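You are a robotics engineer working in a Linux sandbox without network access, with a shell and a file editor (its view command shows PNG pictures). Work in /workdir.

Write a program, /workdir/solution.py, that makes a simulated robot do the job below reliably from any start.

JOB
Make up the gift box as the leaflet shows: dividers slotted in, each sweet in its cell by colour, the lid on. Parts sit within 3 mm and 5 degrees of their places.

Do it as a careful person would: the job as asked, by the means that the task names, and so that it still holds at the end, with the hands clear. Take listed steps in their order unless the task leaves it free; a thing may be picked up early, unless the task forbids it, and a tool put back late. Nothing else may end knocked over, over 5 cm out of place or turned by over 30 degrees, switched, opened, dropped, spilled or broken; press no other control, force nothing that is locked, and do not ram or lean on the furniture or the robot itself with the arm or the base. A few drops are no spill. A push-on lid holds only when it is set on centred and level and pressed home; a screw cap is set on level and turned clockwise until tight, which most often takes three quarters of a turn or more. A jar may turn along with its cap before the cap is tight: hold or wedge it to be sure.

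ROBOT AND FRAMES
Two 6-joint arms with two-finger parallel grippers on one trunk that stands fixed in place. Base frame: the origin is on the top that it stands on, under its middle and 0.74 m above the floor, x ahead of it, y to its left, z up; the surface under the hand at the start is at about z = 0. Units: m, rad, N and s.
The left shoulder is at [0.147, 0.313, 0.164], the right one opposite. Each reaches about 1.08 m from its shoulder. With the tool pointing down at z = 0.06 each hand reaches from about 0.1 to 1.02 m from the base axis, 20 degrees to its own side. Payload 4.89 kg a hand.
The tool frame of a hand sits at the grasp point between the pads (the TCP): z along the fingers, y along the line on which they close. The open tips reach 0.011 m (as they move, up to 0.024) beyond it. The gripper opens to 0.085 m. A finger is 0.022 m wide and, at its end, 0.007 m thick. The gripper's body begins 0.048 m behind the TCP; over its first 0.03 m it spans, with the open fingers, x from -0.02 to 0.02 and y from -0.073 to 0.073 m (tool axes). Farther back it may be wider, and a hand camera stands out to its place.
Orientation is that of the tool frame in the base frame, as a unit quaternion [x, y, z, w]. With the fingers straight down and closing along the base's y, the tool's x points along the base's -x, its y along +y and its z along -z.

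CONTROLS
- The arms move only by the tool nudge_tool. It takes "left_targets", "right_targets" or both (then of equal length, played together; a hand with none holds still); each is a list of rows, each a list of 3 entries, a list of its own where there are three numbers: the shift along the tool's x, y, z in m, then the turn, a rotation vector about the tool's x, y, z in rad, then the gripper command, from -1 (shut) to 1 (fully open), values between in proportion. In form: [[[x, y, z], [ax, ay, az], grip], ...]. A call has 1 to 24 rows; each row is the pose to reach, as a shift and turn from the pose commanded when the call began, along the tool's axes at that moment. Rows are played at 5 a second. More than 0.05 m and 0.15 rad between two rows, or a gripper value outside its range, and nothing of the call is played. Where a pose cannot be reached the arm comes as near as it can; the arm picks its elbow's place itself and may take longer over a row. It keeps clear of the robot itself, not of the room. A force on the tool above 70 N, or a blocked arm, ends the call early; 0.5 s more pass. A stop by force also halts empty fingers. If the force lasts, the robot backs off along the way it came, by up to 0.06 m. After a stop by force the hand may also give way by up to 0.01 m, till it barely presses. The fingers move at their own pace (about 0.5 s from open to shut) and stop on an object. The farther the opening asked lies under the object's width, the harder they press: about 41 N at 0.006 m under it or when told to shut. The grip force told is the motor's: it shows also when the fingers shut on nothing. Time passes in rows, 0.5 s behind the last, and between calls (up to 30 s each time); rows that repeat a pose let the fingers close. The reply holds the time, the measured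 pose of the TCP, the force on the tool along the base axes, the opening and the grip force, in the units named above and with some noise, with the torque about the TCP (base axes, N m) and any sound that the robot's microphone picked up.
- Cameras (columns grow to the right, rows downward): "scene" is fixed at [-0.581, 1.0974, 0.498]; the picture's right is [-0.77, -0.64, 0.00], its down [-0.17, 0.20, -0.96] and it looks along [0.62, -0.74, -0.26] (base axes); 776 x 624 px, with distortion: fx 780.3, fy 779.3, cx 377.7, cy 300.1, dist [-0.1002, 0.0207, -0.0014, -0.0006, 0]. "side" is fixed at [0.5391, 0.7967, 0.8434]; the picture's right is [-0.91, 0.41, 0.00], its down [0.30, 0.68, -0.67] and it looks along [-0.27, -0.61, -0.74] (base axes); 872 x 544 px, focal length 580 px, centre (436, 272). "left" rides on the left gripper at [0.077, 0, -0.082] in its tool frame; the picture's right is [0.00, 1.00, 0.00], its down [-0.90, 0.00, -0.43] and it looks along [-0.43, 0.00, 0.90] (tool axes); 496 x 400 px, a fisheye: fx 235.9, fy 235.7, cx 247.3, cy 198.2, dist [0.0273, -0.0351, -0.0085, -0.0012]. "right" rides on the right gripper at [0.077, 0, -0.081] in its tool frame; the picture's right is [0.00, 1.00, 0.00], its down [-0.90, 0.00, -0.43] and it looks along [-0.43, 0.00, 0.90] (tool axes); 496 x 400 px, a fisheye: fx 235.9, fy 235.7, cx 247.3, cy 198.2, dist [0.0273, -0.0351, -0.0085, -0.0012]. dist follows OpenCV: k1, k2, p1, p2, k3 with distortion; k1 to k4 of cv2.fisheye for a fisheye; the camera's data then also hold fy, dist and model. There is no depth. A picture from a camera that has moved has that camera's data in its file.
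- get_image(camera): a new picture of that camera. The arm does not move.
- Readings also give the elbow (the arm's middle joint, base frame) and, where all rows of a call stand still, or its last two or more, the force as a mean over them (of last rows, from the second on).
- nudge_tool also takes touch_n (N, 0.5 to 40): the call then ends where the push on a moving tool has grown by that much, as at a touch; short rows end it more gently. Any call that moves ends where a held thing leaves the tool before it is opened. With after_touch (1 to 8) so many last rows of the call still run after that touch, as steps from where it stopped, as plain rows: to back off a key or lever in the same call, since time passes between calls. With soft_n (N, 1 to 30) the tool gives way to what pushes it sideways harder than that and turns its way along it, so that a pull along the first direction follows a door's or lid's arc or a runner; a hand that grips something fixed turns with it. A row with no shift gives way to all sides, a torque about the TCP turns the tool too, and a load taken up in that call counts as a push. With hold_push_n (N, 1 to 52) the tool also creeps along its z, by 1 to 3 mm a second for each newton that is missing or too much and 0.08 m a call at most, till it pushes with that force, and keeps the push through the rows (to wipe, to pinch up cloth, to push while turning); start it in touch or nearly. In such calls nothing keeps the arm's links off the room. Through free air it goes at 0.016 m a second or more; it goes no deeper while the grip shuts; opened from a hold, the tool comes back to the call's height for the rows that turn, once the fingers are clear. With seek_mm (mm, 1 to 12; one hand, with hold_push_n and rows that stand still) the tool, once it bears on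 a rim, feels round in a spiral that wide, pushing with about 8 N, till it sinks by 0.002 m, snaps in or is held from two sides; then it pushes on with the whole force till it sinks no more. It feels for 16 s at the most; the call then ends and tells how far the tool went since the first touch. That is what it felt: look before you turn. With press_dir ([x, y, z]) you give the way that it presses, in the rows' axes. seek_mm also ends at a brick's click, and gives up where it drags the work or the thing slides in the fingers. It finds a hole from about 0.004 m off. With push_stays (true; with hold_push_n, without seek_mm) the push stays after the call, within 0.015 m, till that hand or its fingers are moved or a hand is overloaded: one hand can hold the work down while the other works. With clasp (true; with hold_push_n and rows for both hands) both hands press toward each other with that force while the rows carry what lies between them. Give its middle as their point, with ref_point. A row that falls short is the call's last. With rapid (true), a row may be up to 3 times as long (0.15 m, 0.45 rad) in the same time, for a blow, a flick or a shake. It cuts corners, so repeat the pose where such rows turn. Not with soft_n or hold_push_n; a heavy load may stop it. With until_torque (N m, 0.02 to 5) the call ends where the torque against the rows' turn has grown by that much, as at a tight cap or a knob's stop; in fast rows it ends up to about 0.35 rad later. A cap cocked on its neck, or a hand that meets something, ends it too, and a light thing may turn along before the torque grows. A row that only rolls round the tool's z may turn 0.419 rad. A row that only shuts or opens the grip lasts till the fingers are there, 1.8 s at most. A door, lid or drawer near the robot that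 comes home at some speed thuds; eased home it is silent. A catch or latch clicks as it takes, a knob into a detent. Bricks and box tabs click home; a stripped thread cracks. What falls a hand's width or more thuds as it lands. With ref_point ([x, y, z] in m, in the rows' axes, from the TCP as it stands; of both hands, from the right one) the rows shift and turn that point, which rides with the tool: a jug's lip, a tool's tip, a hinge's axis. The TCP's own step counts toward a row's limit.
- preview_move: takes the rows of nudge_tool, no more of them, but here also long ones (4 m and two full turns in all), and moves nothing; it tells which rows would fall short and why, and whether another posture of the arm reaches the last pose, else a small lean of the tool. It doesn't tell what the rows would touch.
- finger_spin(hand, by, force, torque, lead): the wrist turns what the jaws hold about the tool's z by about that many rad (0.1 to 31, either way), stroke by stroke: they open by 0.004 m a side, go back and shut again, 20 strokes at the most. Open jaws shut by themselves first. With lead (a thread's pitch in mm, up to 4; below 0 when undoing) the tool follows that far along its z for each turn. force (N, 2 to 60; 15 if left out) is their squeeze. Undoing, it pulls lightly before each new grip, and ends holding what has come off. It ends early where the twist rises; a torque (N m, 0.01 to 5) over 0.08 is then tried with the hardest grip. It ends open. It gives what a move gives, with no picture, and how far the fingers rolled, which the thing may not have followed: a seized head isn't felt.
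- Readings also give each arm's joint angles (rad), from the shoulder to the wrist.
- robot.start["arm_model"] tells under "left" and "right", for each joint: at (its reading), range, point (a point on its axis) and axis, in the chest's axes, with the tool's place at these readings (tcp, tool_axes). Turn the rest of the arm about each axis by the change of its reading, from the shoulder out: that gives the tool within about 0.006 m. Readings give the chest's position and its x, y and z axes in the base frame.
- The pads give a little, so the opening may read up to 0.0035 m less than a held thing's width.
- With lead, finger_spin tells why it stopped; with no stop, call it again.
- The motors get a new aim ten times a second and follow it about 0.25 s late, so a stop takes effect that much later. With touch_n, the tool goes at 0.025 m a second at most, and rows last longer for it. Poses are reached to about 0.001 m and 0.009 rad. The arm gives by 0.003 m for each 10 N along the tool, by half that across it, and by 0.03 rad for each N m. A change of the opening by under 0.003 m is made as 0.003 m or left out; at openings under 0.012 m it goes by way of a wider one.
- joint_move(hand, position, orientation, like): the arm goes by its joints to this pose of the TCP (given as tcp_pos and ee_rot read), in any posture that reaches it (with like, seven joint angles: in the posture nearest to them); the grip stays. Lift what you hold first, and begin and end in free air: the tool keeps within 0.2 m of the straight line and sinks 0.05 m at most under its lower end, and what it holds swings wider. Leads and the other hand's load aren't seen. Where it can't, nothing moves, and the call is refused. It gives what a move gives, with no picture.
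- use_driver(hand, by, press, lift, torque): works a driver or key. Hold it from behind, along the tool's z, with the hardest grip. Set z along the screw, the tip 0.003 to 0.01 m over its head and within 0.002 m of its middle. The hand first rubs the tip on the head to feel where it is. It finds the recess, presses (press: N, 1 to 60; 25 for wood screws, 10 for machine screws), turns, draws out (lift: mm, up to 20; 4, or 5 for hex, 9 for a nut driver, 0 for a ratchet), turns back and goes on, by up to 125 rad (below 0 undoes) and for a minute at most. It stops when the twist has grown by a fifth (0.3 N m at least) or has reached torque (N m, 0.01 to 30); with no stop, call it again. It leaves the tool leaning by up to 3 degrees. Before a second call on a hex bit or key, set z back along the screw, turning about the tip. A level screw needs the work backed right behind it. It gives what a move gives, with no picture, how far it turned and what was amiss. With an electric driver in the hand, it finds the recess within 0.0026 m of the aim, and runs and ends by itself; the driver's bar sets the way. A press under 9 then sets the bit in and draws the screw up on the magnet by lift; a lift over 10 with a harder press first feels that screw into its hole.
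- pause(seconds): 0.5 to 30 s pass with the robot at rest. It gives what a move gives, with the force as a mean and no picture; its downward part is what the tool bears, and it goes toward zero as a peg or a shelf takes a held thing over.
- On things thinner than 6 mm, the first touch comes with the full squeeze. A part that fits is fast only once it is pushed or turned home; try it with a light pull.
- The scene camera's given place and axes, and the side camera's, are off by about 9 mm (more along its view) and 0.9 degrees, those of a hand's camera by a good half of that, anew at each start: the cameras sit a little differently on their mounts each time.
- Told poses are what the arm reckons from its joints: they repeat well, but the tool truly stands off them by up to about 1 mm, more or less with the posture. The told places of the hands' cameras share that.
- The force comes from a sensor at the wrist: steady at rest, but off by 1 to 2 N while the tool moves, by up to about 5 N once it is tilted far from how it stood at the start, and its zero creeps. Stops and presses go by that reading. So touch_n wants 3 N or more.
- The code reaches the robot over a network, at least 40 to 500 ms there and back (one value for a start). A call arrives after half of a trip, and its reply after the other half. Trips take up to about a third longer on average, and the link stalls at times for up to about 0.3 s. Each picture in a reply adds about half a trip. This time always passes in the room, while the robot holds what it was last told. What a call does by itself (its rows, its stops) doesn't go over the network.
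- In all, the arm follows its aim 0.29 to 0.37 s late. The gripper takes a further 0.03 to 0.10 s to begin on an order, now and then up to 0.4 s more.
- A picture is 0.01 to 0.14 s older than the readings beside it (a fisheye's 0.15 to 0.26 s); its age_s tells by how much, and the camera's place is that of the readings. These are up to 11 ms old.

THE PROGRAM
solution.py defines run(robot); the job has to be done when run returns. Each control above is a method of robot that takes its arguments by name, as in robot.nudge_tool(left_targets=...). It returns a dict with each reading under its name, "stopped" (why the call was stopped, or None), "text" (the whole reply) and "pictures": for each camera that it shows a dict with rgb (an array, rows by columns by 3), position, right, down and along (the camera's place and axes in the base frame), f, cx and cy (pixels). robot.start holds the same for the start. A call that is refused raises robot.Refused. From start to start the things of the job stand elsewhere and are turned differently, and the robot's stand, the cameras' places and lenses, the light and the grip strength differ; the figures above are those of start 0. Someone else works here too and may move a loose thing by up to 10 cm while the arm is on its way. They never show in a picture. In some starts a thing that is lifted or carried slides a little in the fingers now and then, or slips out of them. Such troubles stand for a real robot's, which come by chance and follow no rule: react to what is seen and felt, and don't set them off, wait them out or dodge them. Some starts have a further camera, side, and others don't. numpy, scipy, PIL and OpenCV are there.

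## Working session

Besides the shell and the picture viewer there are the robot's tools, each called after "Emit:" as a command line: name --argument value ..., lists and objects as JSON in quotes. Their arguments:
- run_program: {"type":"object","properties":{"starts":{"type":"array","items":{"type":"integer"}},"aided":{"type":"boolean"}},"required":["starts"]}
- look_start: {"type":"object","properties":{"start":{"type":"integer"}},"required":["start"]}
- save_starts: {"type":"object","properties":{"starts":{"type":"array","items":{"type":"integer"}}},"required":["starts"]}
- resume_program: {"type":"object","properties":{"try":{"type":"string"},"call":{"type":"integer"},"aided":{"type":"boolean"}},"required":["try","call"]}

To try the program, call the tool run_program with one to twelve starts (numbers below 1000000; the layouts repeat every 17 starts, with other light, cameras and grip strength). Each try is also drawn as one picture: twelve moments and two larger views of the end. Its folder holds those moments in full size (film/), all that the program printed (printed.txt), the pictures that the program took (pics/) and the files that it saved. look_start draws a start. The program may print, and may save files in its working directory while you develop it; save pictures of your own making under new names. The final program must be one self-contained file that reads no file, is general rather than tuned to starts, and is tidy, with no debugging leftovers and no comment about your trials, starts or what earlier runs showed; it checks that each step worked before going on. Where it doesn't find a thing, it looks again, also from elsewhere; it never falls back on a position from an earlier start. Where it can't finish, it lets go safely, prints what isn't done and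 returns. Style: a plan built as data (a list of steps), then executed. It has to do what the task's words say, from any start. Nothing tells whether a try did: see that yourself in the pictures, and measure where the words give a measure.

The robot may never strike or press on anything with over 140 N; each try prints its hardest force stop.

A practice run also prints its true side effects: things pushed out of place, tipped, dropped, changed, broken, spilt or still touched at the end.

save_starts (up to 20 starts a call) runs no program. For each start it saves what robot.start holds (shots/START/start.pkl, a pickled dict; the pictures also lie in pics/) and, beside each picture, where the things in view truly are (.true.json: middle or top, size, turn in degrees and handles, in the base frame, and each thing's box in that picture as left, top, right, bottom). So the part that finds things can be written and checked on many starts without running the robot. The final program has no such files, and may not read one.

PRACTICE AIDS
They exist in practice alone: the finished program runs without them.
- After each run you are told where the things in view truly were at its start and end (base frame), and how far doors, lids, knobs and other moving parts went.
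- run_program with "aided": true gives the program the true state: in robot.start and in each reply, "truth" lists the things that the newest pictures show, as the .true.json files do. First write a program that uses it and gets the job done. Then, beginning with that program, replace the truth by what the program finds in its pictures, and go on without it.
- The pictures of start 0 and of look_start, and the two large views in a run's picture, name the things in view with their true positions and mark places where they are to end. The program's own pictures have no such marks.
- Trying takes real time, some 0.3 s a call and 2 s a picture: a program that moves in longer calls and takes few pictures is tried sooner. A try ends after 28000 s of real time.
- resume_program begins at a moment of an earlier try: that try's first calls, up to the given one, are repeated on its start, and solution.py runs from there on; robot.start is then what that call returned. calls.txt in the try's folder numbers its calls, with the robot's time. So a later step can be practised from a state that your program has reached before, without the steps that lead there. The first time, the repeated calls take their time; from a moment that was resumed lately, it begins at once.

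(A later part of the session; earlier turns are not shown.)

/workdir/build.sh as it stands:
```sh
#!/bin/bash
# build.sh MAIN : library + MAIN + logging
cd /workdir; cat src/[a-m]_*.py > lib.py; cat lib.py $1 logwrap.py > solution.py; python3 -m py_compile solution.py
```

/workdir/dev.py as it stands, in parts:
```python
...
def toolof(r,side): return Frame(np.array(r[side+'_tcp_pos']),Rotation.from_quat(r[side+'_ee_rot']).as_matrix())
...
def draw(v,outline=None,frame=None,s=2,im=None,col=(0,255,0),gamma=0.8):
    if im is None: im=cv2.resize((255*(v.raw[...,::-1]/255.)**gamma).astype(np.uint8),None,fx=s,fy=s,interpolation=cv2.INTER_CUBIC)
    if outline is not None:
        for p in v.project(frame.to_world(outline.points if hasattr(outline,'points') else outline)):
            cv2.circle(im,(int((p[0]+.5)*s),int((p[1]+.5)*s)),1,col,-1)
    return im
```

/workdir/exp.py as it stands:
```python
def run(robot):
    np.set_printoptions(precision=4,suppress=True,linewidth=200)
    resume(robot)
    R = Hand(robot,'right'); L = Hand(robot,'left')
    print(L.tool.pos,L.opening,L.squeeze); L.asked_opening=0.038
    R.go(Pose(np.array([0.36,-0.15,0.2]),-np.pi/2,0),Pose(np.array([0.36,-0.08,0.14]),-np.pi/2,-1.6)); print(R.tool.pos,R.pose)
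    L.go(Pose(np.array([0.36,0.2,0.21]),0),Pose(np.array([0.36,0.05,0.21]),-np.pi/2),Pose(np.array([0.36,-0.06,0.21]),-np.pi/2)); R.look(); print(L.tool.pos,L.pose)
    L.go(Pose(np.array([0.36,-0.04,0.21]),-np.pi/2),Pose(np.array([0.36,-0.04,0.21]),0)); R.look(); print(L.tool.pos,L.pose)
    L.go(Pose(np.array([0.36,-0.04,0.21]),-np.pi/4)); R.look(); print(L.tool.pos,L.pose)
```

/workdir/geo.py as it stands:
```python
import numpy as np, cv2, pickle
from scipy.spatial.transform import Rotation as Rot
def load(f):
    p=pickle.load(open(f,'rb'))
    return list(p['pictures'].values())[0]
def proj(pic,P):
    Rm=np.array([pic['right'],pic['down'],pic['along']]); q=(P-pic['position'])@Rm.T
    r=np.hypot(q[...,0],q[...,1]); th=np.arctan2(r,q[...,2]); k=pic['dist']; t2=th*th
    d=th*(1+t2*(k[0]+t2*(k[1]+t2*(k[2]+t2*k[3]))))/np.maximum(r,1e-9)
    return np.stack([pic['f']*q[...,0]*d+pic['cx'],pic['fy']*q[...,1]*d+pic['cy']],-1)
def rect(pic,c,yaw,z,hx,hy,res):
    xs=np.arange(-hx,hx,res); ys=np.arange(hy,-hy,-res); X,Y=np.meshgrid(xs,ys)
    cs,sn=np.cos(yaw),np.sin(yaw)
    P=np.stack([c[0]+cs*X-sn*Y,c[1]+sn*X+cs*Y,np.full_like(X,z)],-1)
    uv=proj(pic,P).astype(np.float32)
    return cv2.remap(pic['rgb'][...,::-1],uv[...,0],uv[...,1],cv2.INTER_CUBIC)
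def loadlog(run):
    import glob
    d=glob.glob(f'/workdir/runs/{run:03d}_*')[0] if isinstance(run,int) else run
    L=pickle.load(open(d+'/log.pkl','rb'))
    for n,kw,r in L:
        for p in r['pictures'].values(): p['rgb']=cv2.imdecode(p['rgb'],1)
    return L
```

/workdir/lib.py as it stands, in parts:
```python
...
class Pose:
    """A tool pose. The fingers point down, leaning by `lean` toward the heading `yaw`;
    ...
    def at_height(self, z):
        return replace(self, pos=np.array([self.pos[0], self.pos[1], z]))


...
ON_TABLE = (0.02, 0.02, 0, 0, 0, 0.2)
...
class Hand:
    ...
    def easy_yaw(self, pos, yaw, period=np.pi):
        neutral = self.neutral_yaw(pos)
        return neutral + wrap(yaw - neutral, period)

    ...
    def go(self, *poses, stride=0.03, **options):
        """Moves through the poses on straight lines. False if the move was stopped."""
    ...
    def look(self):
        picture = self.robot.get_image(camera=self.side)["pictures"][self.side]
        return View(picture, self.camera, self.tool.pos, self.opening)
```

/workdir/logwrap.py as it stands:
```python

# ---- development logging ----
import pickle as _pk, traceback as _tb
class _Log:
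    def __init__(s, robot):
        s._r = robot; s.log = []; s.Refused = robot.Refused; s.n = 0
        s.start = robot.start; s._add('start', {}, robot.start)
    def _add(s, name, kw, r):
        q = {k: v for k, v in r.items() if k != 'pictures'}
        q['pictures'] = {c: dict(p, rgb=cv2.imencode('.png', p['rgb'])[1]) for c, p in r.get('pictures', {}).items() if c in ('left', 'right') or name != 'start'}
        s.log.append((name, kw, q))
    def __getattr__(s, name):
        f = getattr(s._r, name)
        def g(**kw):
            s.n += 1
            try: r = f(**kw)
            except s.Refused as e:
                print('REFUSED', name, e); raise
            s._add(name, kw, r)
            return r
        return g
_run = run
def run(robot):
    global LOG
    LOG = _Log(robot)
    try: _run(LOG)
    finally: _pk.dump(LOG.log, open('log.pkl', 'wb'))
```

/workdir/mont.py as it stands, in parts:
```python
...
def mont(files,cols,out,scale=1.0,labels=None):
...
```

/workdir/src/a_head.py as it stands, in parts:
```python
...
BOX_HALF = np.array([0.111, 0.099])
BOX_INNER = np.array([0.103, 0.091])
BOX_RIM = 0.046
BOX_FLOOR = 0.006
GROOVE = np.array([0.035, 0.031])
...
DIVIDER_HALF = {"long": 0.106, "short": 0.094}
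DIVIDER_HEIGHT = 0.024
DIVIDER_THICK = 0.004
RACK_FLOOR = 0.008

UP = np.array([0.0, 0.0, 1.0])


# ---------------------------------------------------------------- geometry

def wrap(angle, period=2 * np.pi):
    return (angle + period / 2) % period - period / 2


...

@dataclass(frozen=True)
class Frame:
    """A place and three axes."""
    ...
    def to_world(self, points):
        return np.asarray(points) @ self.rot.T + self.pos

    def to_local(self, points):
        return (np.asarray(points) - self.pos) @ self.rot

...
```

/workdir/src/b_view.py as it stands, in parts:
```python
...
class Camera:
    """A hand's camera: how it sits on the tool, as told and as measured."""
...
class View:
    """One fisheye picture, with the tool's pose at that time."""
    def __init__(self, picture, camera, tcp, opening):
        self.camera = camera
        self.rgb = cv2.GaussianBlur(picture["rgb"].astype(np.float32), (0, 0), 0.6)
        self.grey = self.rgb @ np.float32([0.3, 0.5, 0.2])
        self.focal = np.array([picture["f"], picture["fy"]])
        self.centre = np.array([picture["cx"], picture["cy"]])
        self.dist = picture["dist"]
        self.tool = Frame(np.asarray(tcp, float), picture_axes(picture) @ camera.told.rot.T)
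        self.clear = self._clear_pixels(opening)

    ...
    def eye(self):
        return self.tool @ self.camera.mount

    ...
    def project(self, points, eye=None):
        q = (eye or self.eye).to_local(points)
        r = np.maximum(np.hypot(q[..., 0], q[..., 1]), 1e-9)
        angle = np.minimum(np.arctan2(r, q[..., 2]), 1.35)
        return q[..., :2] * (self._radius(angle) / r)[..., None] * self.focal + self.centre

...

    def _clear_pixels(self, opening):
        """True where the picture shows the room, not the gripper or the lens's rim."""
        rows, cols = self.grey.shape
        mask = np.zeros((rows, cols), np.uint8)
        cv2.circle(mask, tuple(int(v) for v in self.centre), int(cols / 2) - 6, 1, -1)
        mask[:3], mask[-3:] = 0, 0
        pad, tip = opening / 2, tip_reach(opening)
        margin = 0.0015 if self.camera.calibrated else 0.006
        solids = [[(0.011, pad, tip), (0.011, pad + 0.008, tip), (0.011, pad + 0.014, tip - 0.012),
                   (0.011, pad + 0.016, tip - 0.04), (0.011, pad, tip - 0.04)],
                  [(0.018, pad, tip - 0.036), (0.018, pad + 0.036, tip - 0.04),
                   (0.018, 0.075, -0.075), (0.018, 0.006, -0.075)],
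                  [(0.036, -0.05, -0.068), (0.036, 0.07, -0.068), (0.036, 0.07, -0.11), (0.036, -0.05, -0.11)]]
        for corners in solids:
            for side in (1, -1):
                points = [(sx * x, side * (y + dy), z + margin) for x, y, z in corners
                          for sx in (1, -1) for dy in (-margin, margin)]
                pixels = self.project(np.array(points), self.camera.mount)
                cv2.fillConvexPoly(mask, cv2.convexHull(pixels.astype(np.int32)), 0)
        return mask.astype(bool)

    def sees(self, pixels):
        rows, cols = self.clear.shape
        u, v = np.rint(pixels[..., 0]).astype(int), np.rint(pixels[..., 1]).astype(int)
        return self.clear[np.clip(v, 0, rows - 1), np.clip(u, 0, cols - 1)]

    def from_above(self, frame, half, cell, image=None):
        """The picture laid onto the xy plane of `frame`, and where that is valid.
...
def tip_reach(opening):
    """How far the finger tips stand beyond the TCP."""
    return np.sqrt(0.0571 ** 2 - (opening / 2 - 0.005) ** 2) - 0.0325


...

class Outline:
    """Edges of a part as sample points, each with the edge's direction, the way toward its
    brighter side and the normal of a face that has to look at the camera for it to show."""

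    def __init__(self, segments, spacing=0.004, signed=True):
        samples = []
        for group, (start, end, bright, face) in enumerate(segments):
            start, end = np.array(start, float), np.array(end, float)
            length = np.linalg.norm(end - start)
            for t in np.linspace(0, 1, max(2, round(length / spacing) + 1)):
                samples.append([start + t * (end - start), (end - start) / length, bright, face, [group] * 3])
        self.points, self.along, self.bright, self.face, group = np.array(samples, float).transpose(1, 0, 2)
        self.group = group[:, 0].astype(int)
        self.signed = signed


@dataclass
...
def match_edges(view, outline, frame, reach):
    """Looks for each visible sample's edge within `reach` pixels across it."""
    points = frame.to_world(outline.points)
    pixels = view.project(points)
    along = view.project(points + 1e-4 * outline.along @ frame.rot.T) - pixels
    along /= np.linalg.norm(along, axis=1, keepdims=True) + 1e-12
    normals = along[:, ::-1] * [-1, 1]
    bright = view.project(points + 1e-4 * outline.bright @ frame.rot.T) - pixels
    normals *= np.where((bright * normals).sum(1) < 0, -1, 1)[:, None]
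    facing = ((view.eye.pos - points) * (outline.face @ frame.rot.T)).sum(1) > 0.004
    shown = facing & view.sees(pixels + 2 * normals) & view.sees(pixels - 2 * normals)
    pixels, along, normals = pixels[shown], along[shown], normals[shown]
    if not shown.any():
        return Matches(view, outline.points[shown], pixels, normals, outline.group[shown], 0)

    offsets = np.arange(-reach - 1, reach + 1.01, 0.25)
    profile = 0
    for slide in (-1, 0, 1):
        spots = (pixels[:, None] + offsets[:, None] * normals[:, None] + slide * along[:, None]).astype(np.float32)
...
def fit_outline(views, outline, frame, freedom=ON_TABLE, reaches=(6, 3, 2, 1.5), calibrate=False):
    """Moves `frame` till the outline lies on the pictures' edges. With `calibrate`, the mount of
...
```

View /workdir/v/a.png

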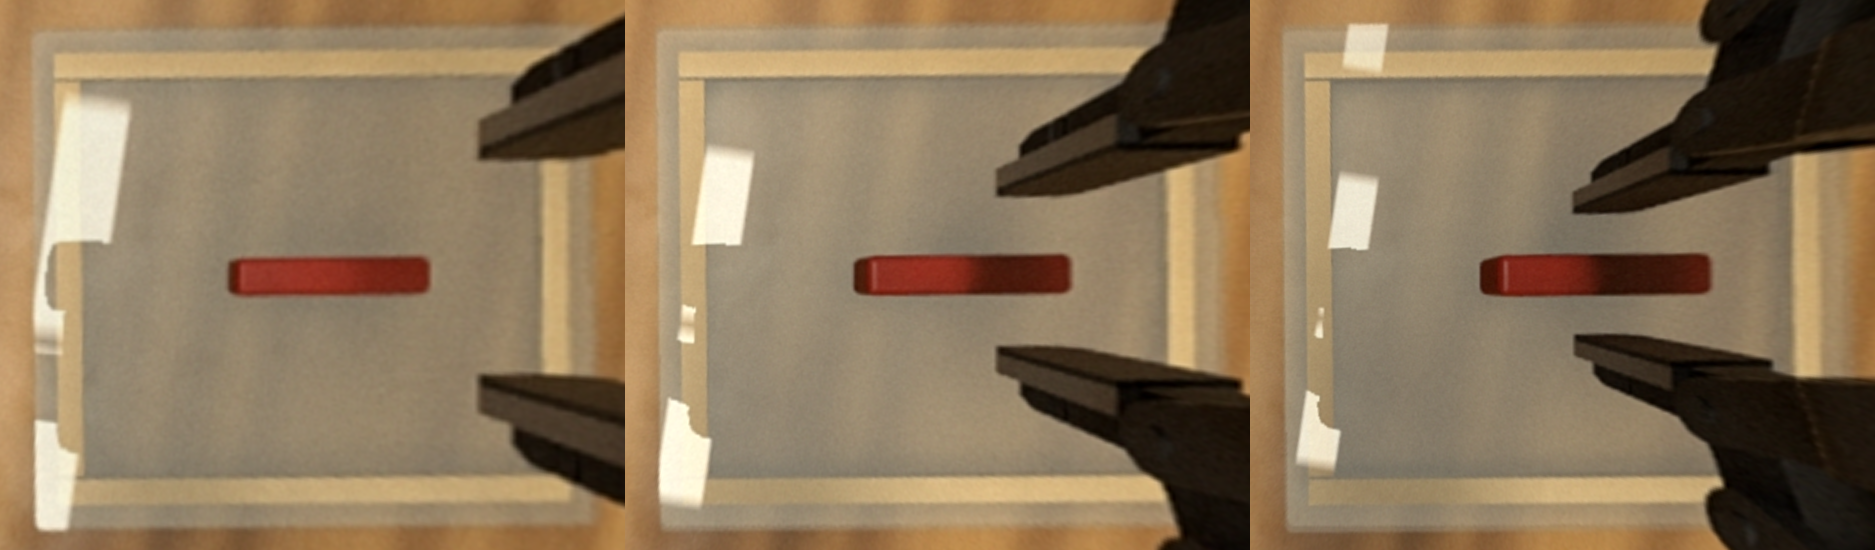

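```bash
cd /workdir && python3 - <<'E'
import re
s=open('src/b_view.py').read()
a=s.index('    def _clear_pixels'); b=s.index('    def sees')
s=s[:a]+'''    def _clear_pixels(self, opening):
        """True where the picture shows the room, not the gripper or the lens's rim."""
        rows, cols = self.grey.shape
        mask = np.zeros((rows, cols), np.uint8)
        cv2.circle(mask, tuple(int(v) for v in self.centre), int(cols / 2) - 6, 1, -1)
        mask[:3], mask[-3:] = 0, 0
        pad, tip = opening / 2, tip_reach(opening)
        margin = 0.001 if self.camera.calibrated else 0.005
        solids = [(0.011, [(pad, tip), (pad + 0.007, tip), (pad + 0.007, tip - 0.04), (pad, tip - 0.04)]),
                  (0.008, [(pad, tip - 0.006), (pad + 0.013, tip - 0.006), (pad + 0.013, tip - 0.04)]),
                  (0.02, [(pad, tip - 0.04), (pad + 0.013, tip - 0.04), (0.02, -0.07), (0.006, -0.07)]),
                  (0.014, [(pad + 0.01, tip - 0.038), (pad + 0.032, tip - 0.047), (pad + 0.036, -0.085),
                           (0.02, -0.085)]),
                  (0.02, [(0, -0.062), (0.05, -0.062), (0.05, -0.1), (0, -0.1)])]
        for half, corners in solids:
            for side in (1, -1):
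                points = [(x, side * y + dy, z + margin) for y, z in corners
                          for x in (half + margin, -half) for dy in (-margin, margin)]
                pixels = self.project(np.array(points), self.camera.mount)
                cv2.fillConvexPoly(mask, cv2.convexHull(pixels.astype(np.int32)), 0)
        return mask.astype(bool)

'''+s[b:]
a=s.index('class Outline'); b=s.index('@dataclass\nclass Matches')
s=s[:a]+'''class Outline:
    """Edges of a part as sample points. A segment is given by its two ends, the way toward its
    brighter side, and the normals of a face that has to look at the camera and of one that must not."""

    def __init__(self, segments, spacing=0.004, signed=True):
        samples = []
        for group, (start, end, bright, shown, hidden) in enumerate(segments):
            length = np.linalg.norm(end - start)
            for t in np.linspace(0, 1, max(3, round(length / spacing) + 1)):
                samples.append([start + t * (end - start), (end - start) / length, bright, shown, hidden, [group] * 3])
        self.points, self.along, self.bright, self.shown, self.hidden, group = np.array(samples).transpose(1, 0, 2)
        self.group = group[:, 0].astype(int)
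        self.signed = signed


'''+s[b:]
s=s.replace('''    facing = ((view.eye.pos - points) * (outline.face @ frame.rot.T)).sum(1) > 0.004
''','''    to_eye = frame.to_local(view.eye.pos) - outline.points
    facing = ((to_eye * outline.shown).sum(1) > 0) & ((to_eye * outline.hidden).sum(1) <= 0)
''')
open('src/b_view.py','w').write(s)
E
cat > src/c_box.py <<'E'


# ---------------------------------------------------------------- the parts' outlines

AXES = np.eye(3)
SIDES = [(axis, sign * AXES[axis], AXES[1 - axis]) for axis in (0, 1) for sign in (1, -1)]


def box_outline(with_floor):
    segments = []
    for axis, out, along in SIDES:
        length, groove = BOX_INNER[1 - axis] - 0.005, GROOVE[1 - axis]
        outer = out * BOX_HALF[axis] + BOX_RIM * UP
        segments.append((outer - length * along, outer + length * along, -out, UP, -UP))
        for a, b in ((-length, -groove - 0.006), (0.006 - groove, groove - 0.006), (groove + 0.006, length)):
            for z, bright in ((BOX_RIM, out), (BOX_FLOOR, -out))[:1 + with_floor]:
                inner = out * BOX_INNER[axis] + z * UP
                segments.append((inner + a * along, inner + b * along, bright, -out, -UP))
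    return Outline(segments)


def block_segments(half, bottom, top):
    """The silhouette of a dark block."""
    segments = []
    for axis, out, along in SIDES:
        middle, reach = out * half[axis], along * (half[1 - axis] - min(half) / 2)
        segments.append((middle + top * UP - reach, middle + top * UP + reach, out, UP, out))
        segments.append((middle + bottom * UP - reach, middle + bottom * UP + reach, out, out, -UP))
    return segments


def lid_outline():
    segments = []
    for axis, out, along in SIDES:
        reach = along * (PLUG_HALF[1 - axis] - PLUG_WIDTH - 0.002)
        for inset, bright in ((0, -out), (PLUG_WIDTH, out)):
            middle = out * (PLUG_HALF[axis] - inset) + PLUG_DEPTH * UP
            segments.append((middle - reach, middle + reach, bright, UP, -UP))
    return Outline(segments + block_segments(HANDLE_HALF, LID_TOP, HANDLE_TOP))


EMPTY_BOX = box_outline(True)
BOX_TOP = box_outline(False)
LID = lid_outline()
DIVIDER = {kind: Outline(block_segments((half, DIVIDER_THICK / 2), 0, DIVIDER_HEIGHT))
           for kind, half in DIVIDER_HALF.items()}


# ---------------------------------------------------------------- finding parts

CELL_SIZE = 0.002


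def find_bars(view, feature, centre, radius, z, bars, width, contrast, count):
    """Where thin bars, high in the picture `feature`, lie on the plane at height z. Each bar is
    (x, y, half length in x, half length in y, weight). Gives the best frames, best first."""
    margin = max(np.hypot(abs(x) + dx, abs(y) + dy) for x, y, dx, dy, _ in bars)
    flat, seen = view.from_above(Frame.flat(*centre[:2], 0, z), radius + margin, CELL_SIZE, feature)
    size, kernel = len(flat), int(width / CELL_SIZE) | 1
    ticks = (np.arange(size) - size // 2) * CELL_SIZE
    within = np.hypot(*np.meshgrid(ticks, ticks)) < radius
    found = []
    for yaw in np.radians(np.arange(0, 180, 3)):
        warp = cv2.getRotationMatrix2D((size // 2, size // 2), np.degrees(yaw), 1)
        turned = cv2.warpAffine(flat, warp, (size, size))
        valid = cv2.warpAffine(seen.astype(np.float32), warp, (size, size))
        ridges = [valid * np.tanh(cv2.morphologyEx(cv2.blur(turned, smooth), cv2.MORPH_TOPHAT, across) / contrast)
                  for smooth, across in (((3, 1), np.ones((kernel, 1))), ((1, 3), np.ones((1, kernel))))]
        score = 0
        for x, y, dx, dy, weight in bars:
            mean = cv2.blur(ridges[int(dy > dx)], (int(2 * dx / CELL_SIZE) | 1, int(2 * dy / CELL_SIZE) | 1))
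            score = score + weight * np.roll(mean, (-round(y / CELL_SIZE), -round(x / CELL_SIZE)), (0, 1))
        peaks = np.argwhere(within & (score > 0.25) & (score == cv2.dilate(score, np.ones((9, 15)))))
        for row, col in peaks:
            x, y, _ = Frame.flat(*centre[:2], yaw).to_world([ticks[col], ticks[row], 0])
            found.append((score[row, col], x, y, yaw))
    frames = []
    for _, x, y, yaw in sorted(found, reverse=True):
        frame = Frame.flat(x, y, yaw)
        if not any(alike(frame, other) for other in frames):
            frames.append(frame)
            if len(frames) == count:
                break
    return frames


def alike(one, other):
    along, across, _ = np.abs(one.to_local(other.pos))
    return along < 0.05 and across < 0.017 and abs(wrap(one.yaw - other.yaw, np.pi)) < 0.35


def stopped_bar(half, half_width, beyond):
    return [(0, 0, half, half_width, 1.0)] + [(s * (half + beyond), 0, beyond - 0.004, half_width, -0.3) for s in (1, -1)]


def best_fit(view, outline, frames, least_support, least_count):
    fits = [fit_outline([view], outline, frame) for frame in frames]
    fits = [fit for fit in fits if fit.support > least_support and fit.count > least_count]
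    return max(fits, key=lambda fit: fit.count, default=None)


def find_box(view, centre, radius):
    x, y = (BOX_HALF + BOX_INNER) / 2
    bars = [(s * x, 0, 0.002, y, 0.25) for s in (1, -1)] + [(0, s * y, x, 0.002, 0.25) for s in (1, -1)]
    frames = find_bars(view, view.log[..., 1], centre, radius, BOX_RIM, bars, 0.018, 0.2, 5)
    return best_fit(view, BOX_TOP, frames, 0.6, 90)


def find_lid(view, centre, radius):
    redness = view.log[..., 0] - view.log[..., 1]
    bars = stopped_bar(HANDLE_HALF[0], 0.006, 0.012)
    frames = find_bars(view, redness, centre, radius, HANDLE_TOP - 0.005, bars, 0.04, 0.6, 6)
    return best_fit(view, LID, frames, 0.5, 110)


def find_dividers(view, kind, centre, radius):
    """The dividers of this kind that stand upright in their holder."""
    bars = stopped_bar(DIVIDER_HALF[kind], 0.002, 0.01)
    fits = []
    for frame in find_bars(view, -view.log[..., 1], centre, radius, RACK_FLOOR + 0.018, bars, 0.026, 0.5, 8):
        fit = fit_outline([view], DIVIDER[kind], replace(frame, pos=frame.pos + RACK_FLOOR * UP))
        fits.append(fit)
    return fits
E
python3 - <<'E'
s=open('/workdir/src/a_head.py').read()
s=s.replace("RACK_FLOOR = 0.008\n","""RACK_FLOOR = 0.008
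PLUG_HALF = np.array([0.1025, 0.0905])
PLUG_WIDTH = 0.01
PLUG_DEPTH = 0.006
LID_TOP = 0.009
HANDLE_HALF = np.array([0.034, 0.007])
HANDLE_TOP = 0.031
""")
open('/workdir/src/a_head.py','w').write(s)
s=open('/workdir/src/b_view.py').read()
s=s.replace("        self.focal =","        self.log = np.log(self.rgb + 8)\n        self.focal =")
open('/workdir/src/b_view.py','w').write(s)
E
cat >> dev.py <<'E'
def shot(s,side):
    S=pickle.load(open(f'shots/{s}/start.pkl','rb')); p=S['pictures'][side]
    v=View(p,Camera(p,toolof(S,side)),S[side+'_tcp_pos'],S[side+'_width']); v.raw=p['rgb']
    T=[]
    for fn in glob.glob(f'shots/{s}/pics/*.true.json'):
        J=json.load(open(fn)); J=J if isinstance(J,list) else J.get('things',J)
        for t in J:
            if not any(u['name']==t['name'] and u['centre']==t['centre'] for u in T): T.append(t)
    v.truth=T
    return v
def err(frame,T,name):
    c=[t for t in T if t['name'].startswith(name)]
    if not c: return None
    t=min(c,key=lambda t:np.hypot(*(np.array(t['centre'][:2])-frame.pos[:2])))
    F=Frame.flat(*t['centre'][:2],np.radians(t['yaw']))
    return (F.to_local(frame.pos)[:2]*1000).round(1).tolist(),round(float(np.degrees(wrap(frame.yaw-F.yaw,np.pi))),1)
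E
./build.sh exp.py; cat > t.py <<'E'
from dev import *
import time
ims=[]
for s in range(17):
    v=shot(s,'right'); t=time.time()
    b=find_box(v,(0.33,-0.03),0.25); t1=time.time()-t
    l=find_lid(v,(0.5,-0.3),0.3)
    print(s,v.tool.pos,'box',b and (round(b.support,2),b.count,err(b.frame,v.truth,'wooden')),'lid',l and (round(l.support,2),l.count,err(l.frame,v.truth,'clear')),round(t1,2),[t['centre'][:2] for t in v.truth if 'leaflet' in t['name'] or 'wooden' in t['name']])
    im=draw(v,s=1); im[~v.clear]//=2; im[~v.clear,0]+=60
    if b: draw(v,BOX_TOP,b.frame,1,im)
    if l: draw(v,LID,l.frame,1,im)
    ims.append(im)
mont(ims[:12],4,'v/a.png')
E
python3 t.py
```

```text
0 [0.4737 0.0291 0.3076] box (0.68, 179, ([-4.2, 1.5], 0.3)) lid (0.86, 327, ([-2.7, 2.0], 0.8)) 0.25 [[0.345, 0.048], [0.625, 0.159]]
1 [0.4738 0.024  0.2973] box (1.0, 274, ([-5.3, -1.5], -0.1)) lid (0.53, 202, ([8.4, 1.8], -1.8)) 0.25 [[0.362, 0.014]]
2 [0.3844 0.0563 0.3466] box (1.0, 358, ([-3.5, 1.1], 0.0)) lid (1.0, 382, ([0.6, -0.7], -0.7)) 0.23 [[0.325, 0.047]]
3 [ 0.5399 -0.1538  0.3502] box (0.67, 113, ([4.6, 2.3], -0.4)) lid (0.64, 243, ([-2.6, -1.9], -0.4)) 0.22 [[0.332, -0.114], [0.592, -0.059]]
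4 [ 0.6164 -0.2291  0.284 ] box None lid (0.69, 262, ([1.2, -3.2], 0.4)) 0.18 [[0.327, -0.093], [0.589, 0.03]]
5 [0.4749 0.0022 0.3409] box (0.99, 353, ([-1.7, -4.2], -0.5)) lid (0.99, 380, ([1.9, -5.8], -0.6)) 0.23 [[0.36, 0.01], [0.611, 0.079]]
6 [0.4663 0.088  0.2561] box (0.71, 115, ([-15.7, 16.1], -89.7)) lid (0.97, 362, ([-4.6, 1.7], 0.7)) 0.23 [[0.293, 0.046], [0.569, 0.105]]
7 [ 0.4747 -0.0008  0.2916] box (0.79, 177, ([3.6, -5.6], -0.4)) lid (0.5, 192, ([-0.6, 4.4], -0.5)) 0.23 [[0.294, 0.021], [0.595, 0.12]]
8 [ 0.557  -0.0643  0.2986] box (1.0, 157, ([7.3, -0.9], -0.1)) lid (0.73, 280, ([-0.8, -8.7], 0.3)) 0.23 [[0.357, -0.065], [0.622, -0.069]]
9 [ 0.5471 -0.1241  0.2874] box (0.65, 106, ([-2.6, -9.2], 0.0)) lid (0.78, 299, ([8.3, 4.6], 0.5)) 0.23 [[0.352, -0.095], [0.611, -0.011]]
10 [0.475  0.0144 0.2768] box (0.8, 130, ([2.5, 0.3], -0.1)) lid (0.96, 366, ([-1.0, 0.4], 0.2)) 0.22 [[0.288, 0.025], [0.573, 0.111]]
11 [ 0.5574 -0.0647  0.3377] box None lid (0.75, 285, ([0.6, -1.3], 0.1)) 0.24 [[0.276, -0.052], [0.584, 0.081]]
12 [ 0.5158 -0.2206  0.3465] box (0.6, 162, ([-15.0, 18.6], -89.8)) lid (0.58, 222, ([2.8, 1.1], 0.2)) 0.25 [[0.345, -0.125], [0.594, -0.005]]
13 [0.3881 0.026  0.3302] box (1.0, 358, ([-0.6, -0.9], 0.4)) lid (0.99, 379, ([-1.0, 3.4], 0.9)) 0.25 [[0.363, 0.009], [0.599, 0.082]]
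14 [ 0.5266 -0.1925  0.2969] box (0.76, 129, ([7.3, -2.7], -0.3)) lid None 0.2 [[0.318, -0.104], [0.607, -0.02]]
15 [0.4752 0.0109 0.318 ] box (1.0, 252, ([-2.5, -3.4], -0.6)) lid (0.92, 350, ([-4.6, -4.0], -0.4)) 0.23 [[0.33, 0.005], [0.582, 0.084]]
16 [0.4728 0.0348 0.2976] box (1.0, 178, ([-0.3, -2.7], 1.2)) lid (0.98, 376, ([4.4, -6.0], 0.7)) 0.21 [[0.289, -0.004], [0.614, 0.092]]
```

View /workdir/v/a.png

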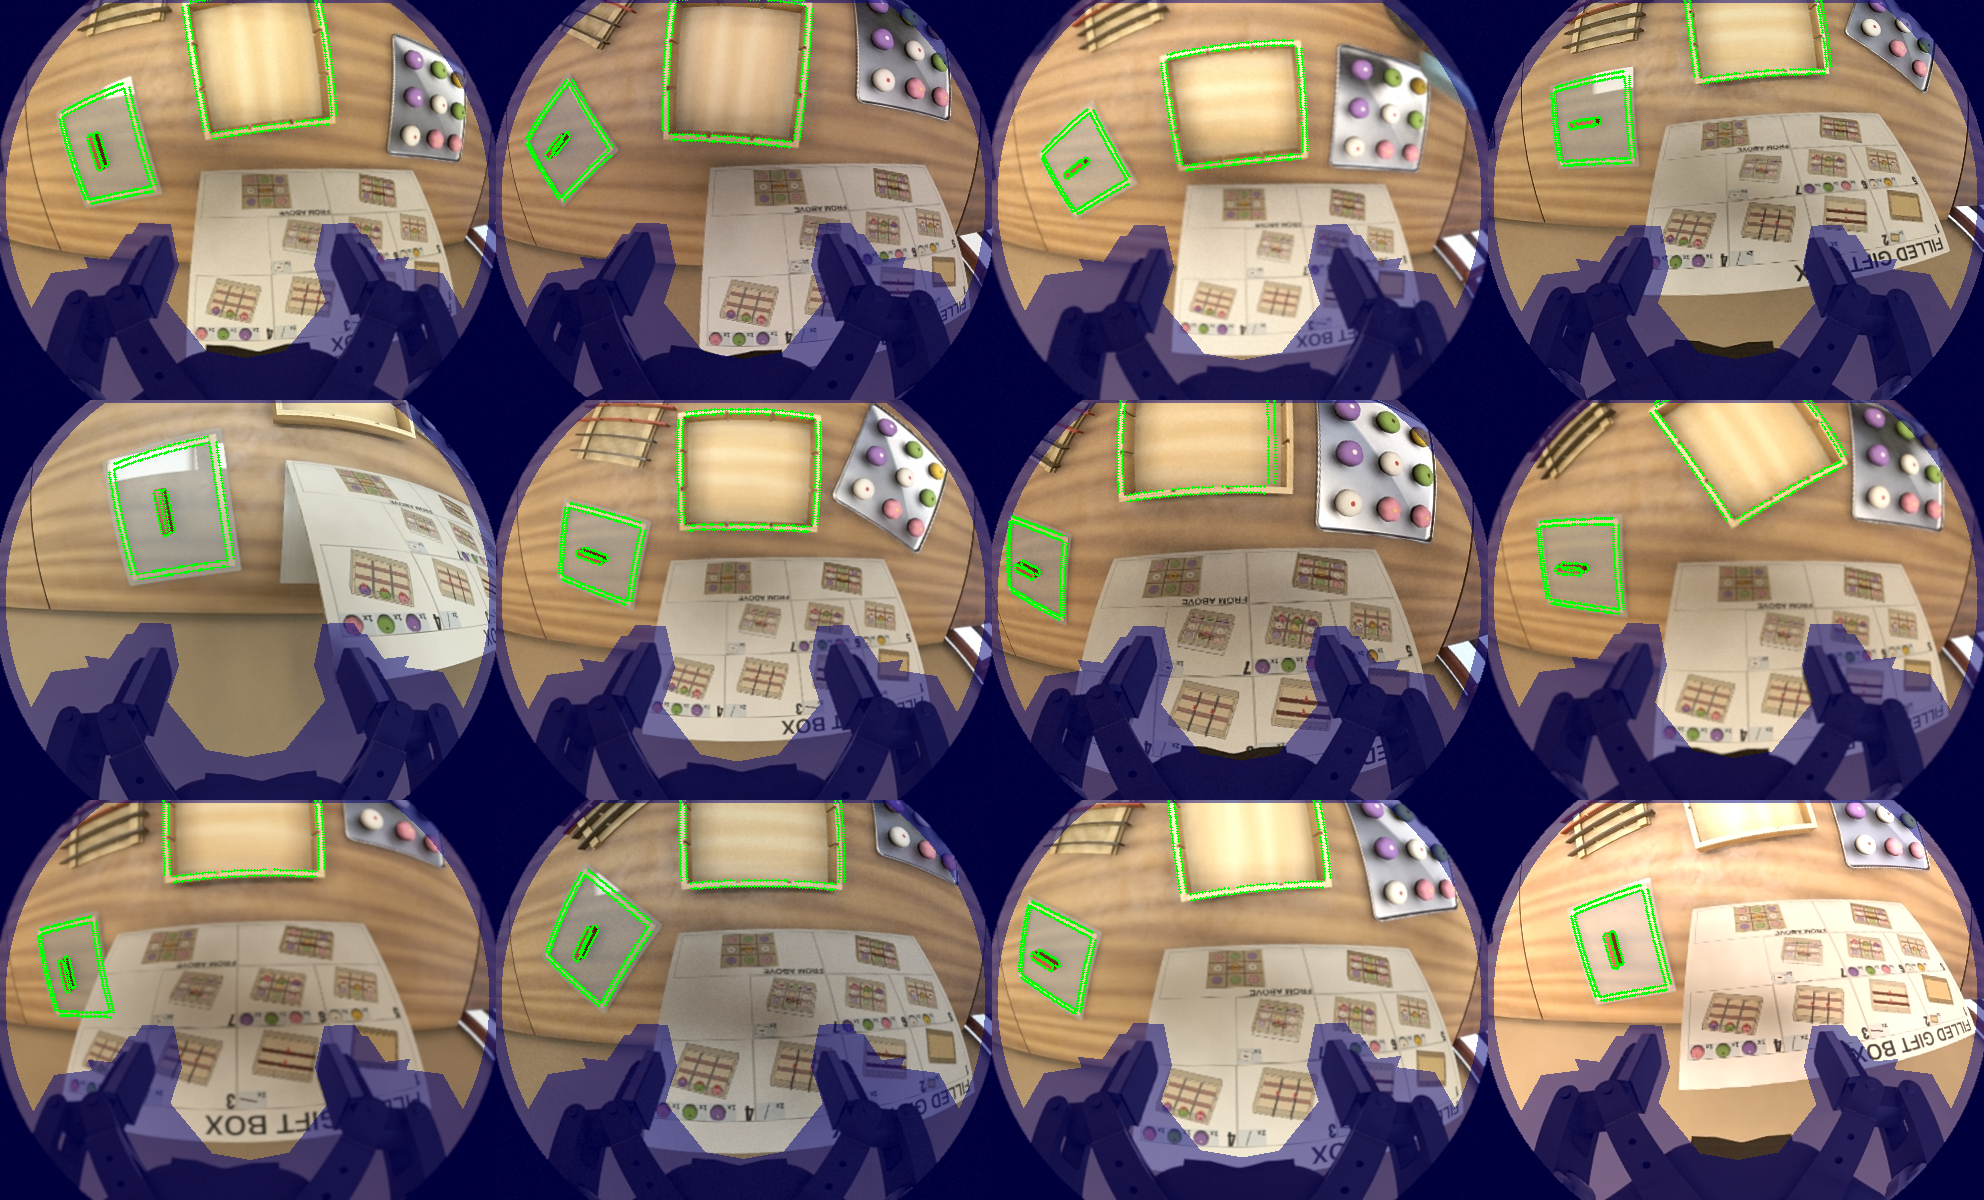

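```bash
cd /workdir && python3 - <<'E'
s=open('src/c_box.py').read()
s=s.replace('''def best_fit(view, outline, frames, least_support, least_count):
    fits = [fit_outline([view], outline, frame) for frame in frames]
''','''def best_fit(view, outline, frames, least_support, least_count):
    freedom = ON_TABLE if view.camera.calibrated else (0.02, 0.02, 0.006, 0.015, 0.015, 0.2)
    fits = [fit_outline([view], outline, frame, freedom) for frame in frames]
''')
s=s.replace('''    return best_fit(view, BOX_TOP, frames, 0.6, 90)
''','''    slack = BOX_HALF[0] - BOX_HALF[1]
    frames += [frame @ Frame.flat(sx * slack, sy * slack, np.pi / 2)
               for frame in frames[:1] for sx in (1, -1) for sy in (1, -1)]
    return best_fit(view, BOX_TOP, frames, 0.7, 90)
''')
open('src/c_box.py','w').write(s)
E
cat > exp.py <<'E'
def P(x,y,z,yaw=0,lean=0): return Pose(np.array([x,y,z]),yaw,lean)
def calib(H,box):
    y0=H.easy_yaw(box.pos,box.yaw,np.pi/2); vs=[]
    for dy,z,lean in [(0,0.2,-0.4),(-1,0.09,0),(0,0.09,0),(1,0.12,-0.3)]:
        H.go(Pose(box.pos+z*UP,y0+dy*np.pi/2,lean)); vs.append(H.look())
    f=fit_outline(vs,EMPTY_BOX,box,reaches=(12,8,4,2.5,2,1.5),calibrate=True); H.camera.calibrated=True
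    print(H.side,f.frame.pos,f.frame.yaw,f.support,H.camera.mount.pos)
    return f.frame
def run(robot):
    np.set_printoptions(precision=4,suppress=True,linewidth=200)
    R = Hand(robot,'right'); L = Hand(robot,'left')
    R.go(R.pose.at_height(0.33)); L.go(L.pose.at_height(0.33),P(0.42,0.55,0.33))
    R.go(P(0.38,-0.03,0.33),P(0.38,-0.03,0.28,0,-0.2)); f=find_box(R.look(),(0.33,-0.03),0.25); print(f.support,f.count)
    box=calib(R,Frame.flat(*f.frame.pos[:2],f.frame.yaw))
    R.go(R.pose.at_height(0.2),P(0.33,-0.1,0.26)); R.go(P(0.29,-0.25,0.26,0,-0.3)); v=R.look(); print(R.pose,R.stopped)
    R.go(P(0.38,-0.33,0.26,0,-0.3)); R.look()
    R.go(P(0.5,-0.38,0.28,0,0)); f=find_lid(R.look(),(0.5,-0.35),0.25); print(f and (f.support,f.count))
    R.go(P(0.42,-0.55,0.3))
    L.go(P(0.36,0.3,0.25),Pose(box.pos+0.25*UP,0))
    box=calib(L,box)
    L.go(L.pose.at_height(0.2),P(0.33,0.15,0.2)); L.go(P(0.36,0.3,0.22,0,-0.3)); L.look()
    s=np.array([t['centre'] for t in robot.get_image(camera='left')['truth'] if 'mochi' in t['name']]); c=s.mean(0)
    L.go(P(c[0]+0.05,c[1],0.15,0,-0.4)); L.look()
    k=np.hypot(*(s[:,:2]-L.base[:2]).T).argmax(); L.asked_opening=0.055
    L.go(P(*s[k,:2],0.085,0,0)); L.look()
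E
./build.sh exp.py
```

```text
(no output)
```

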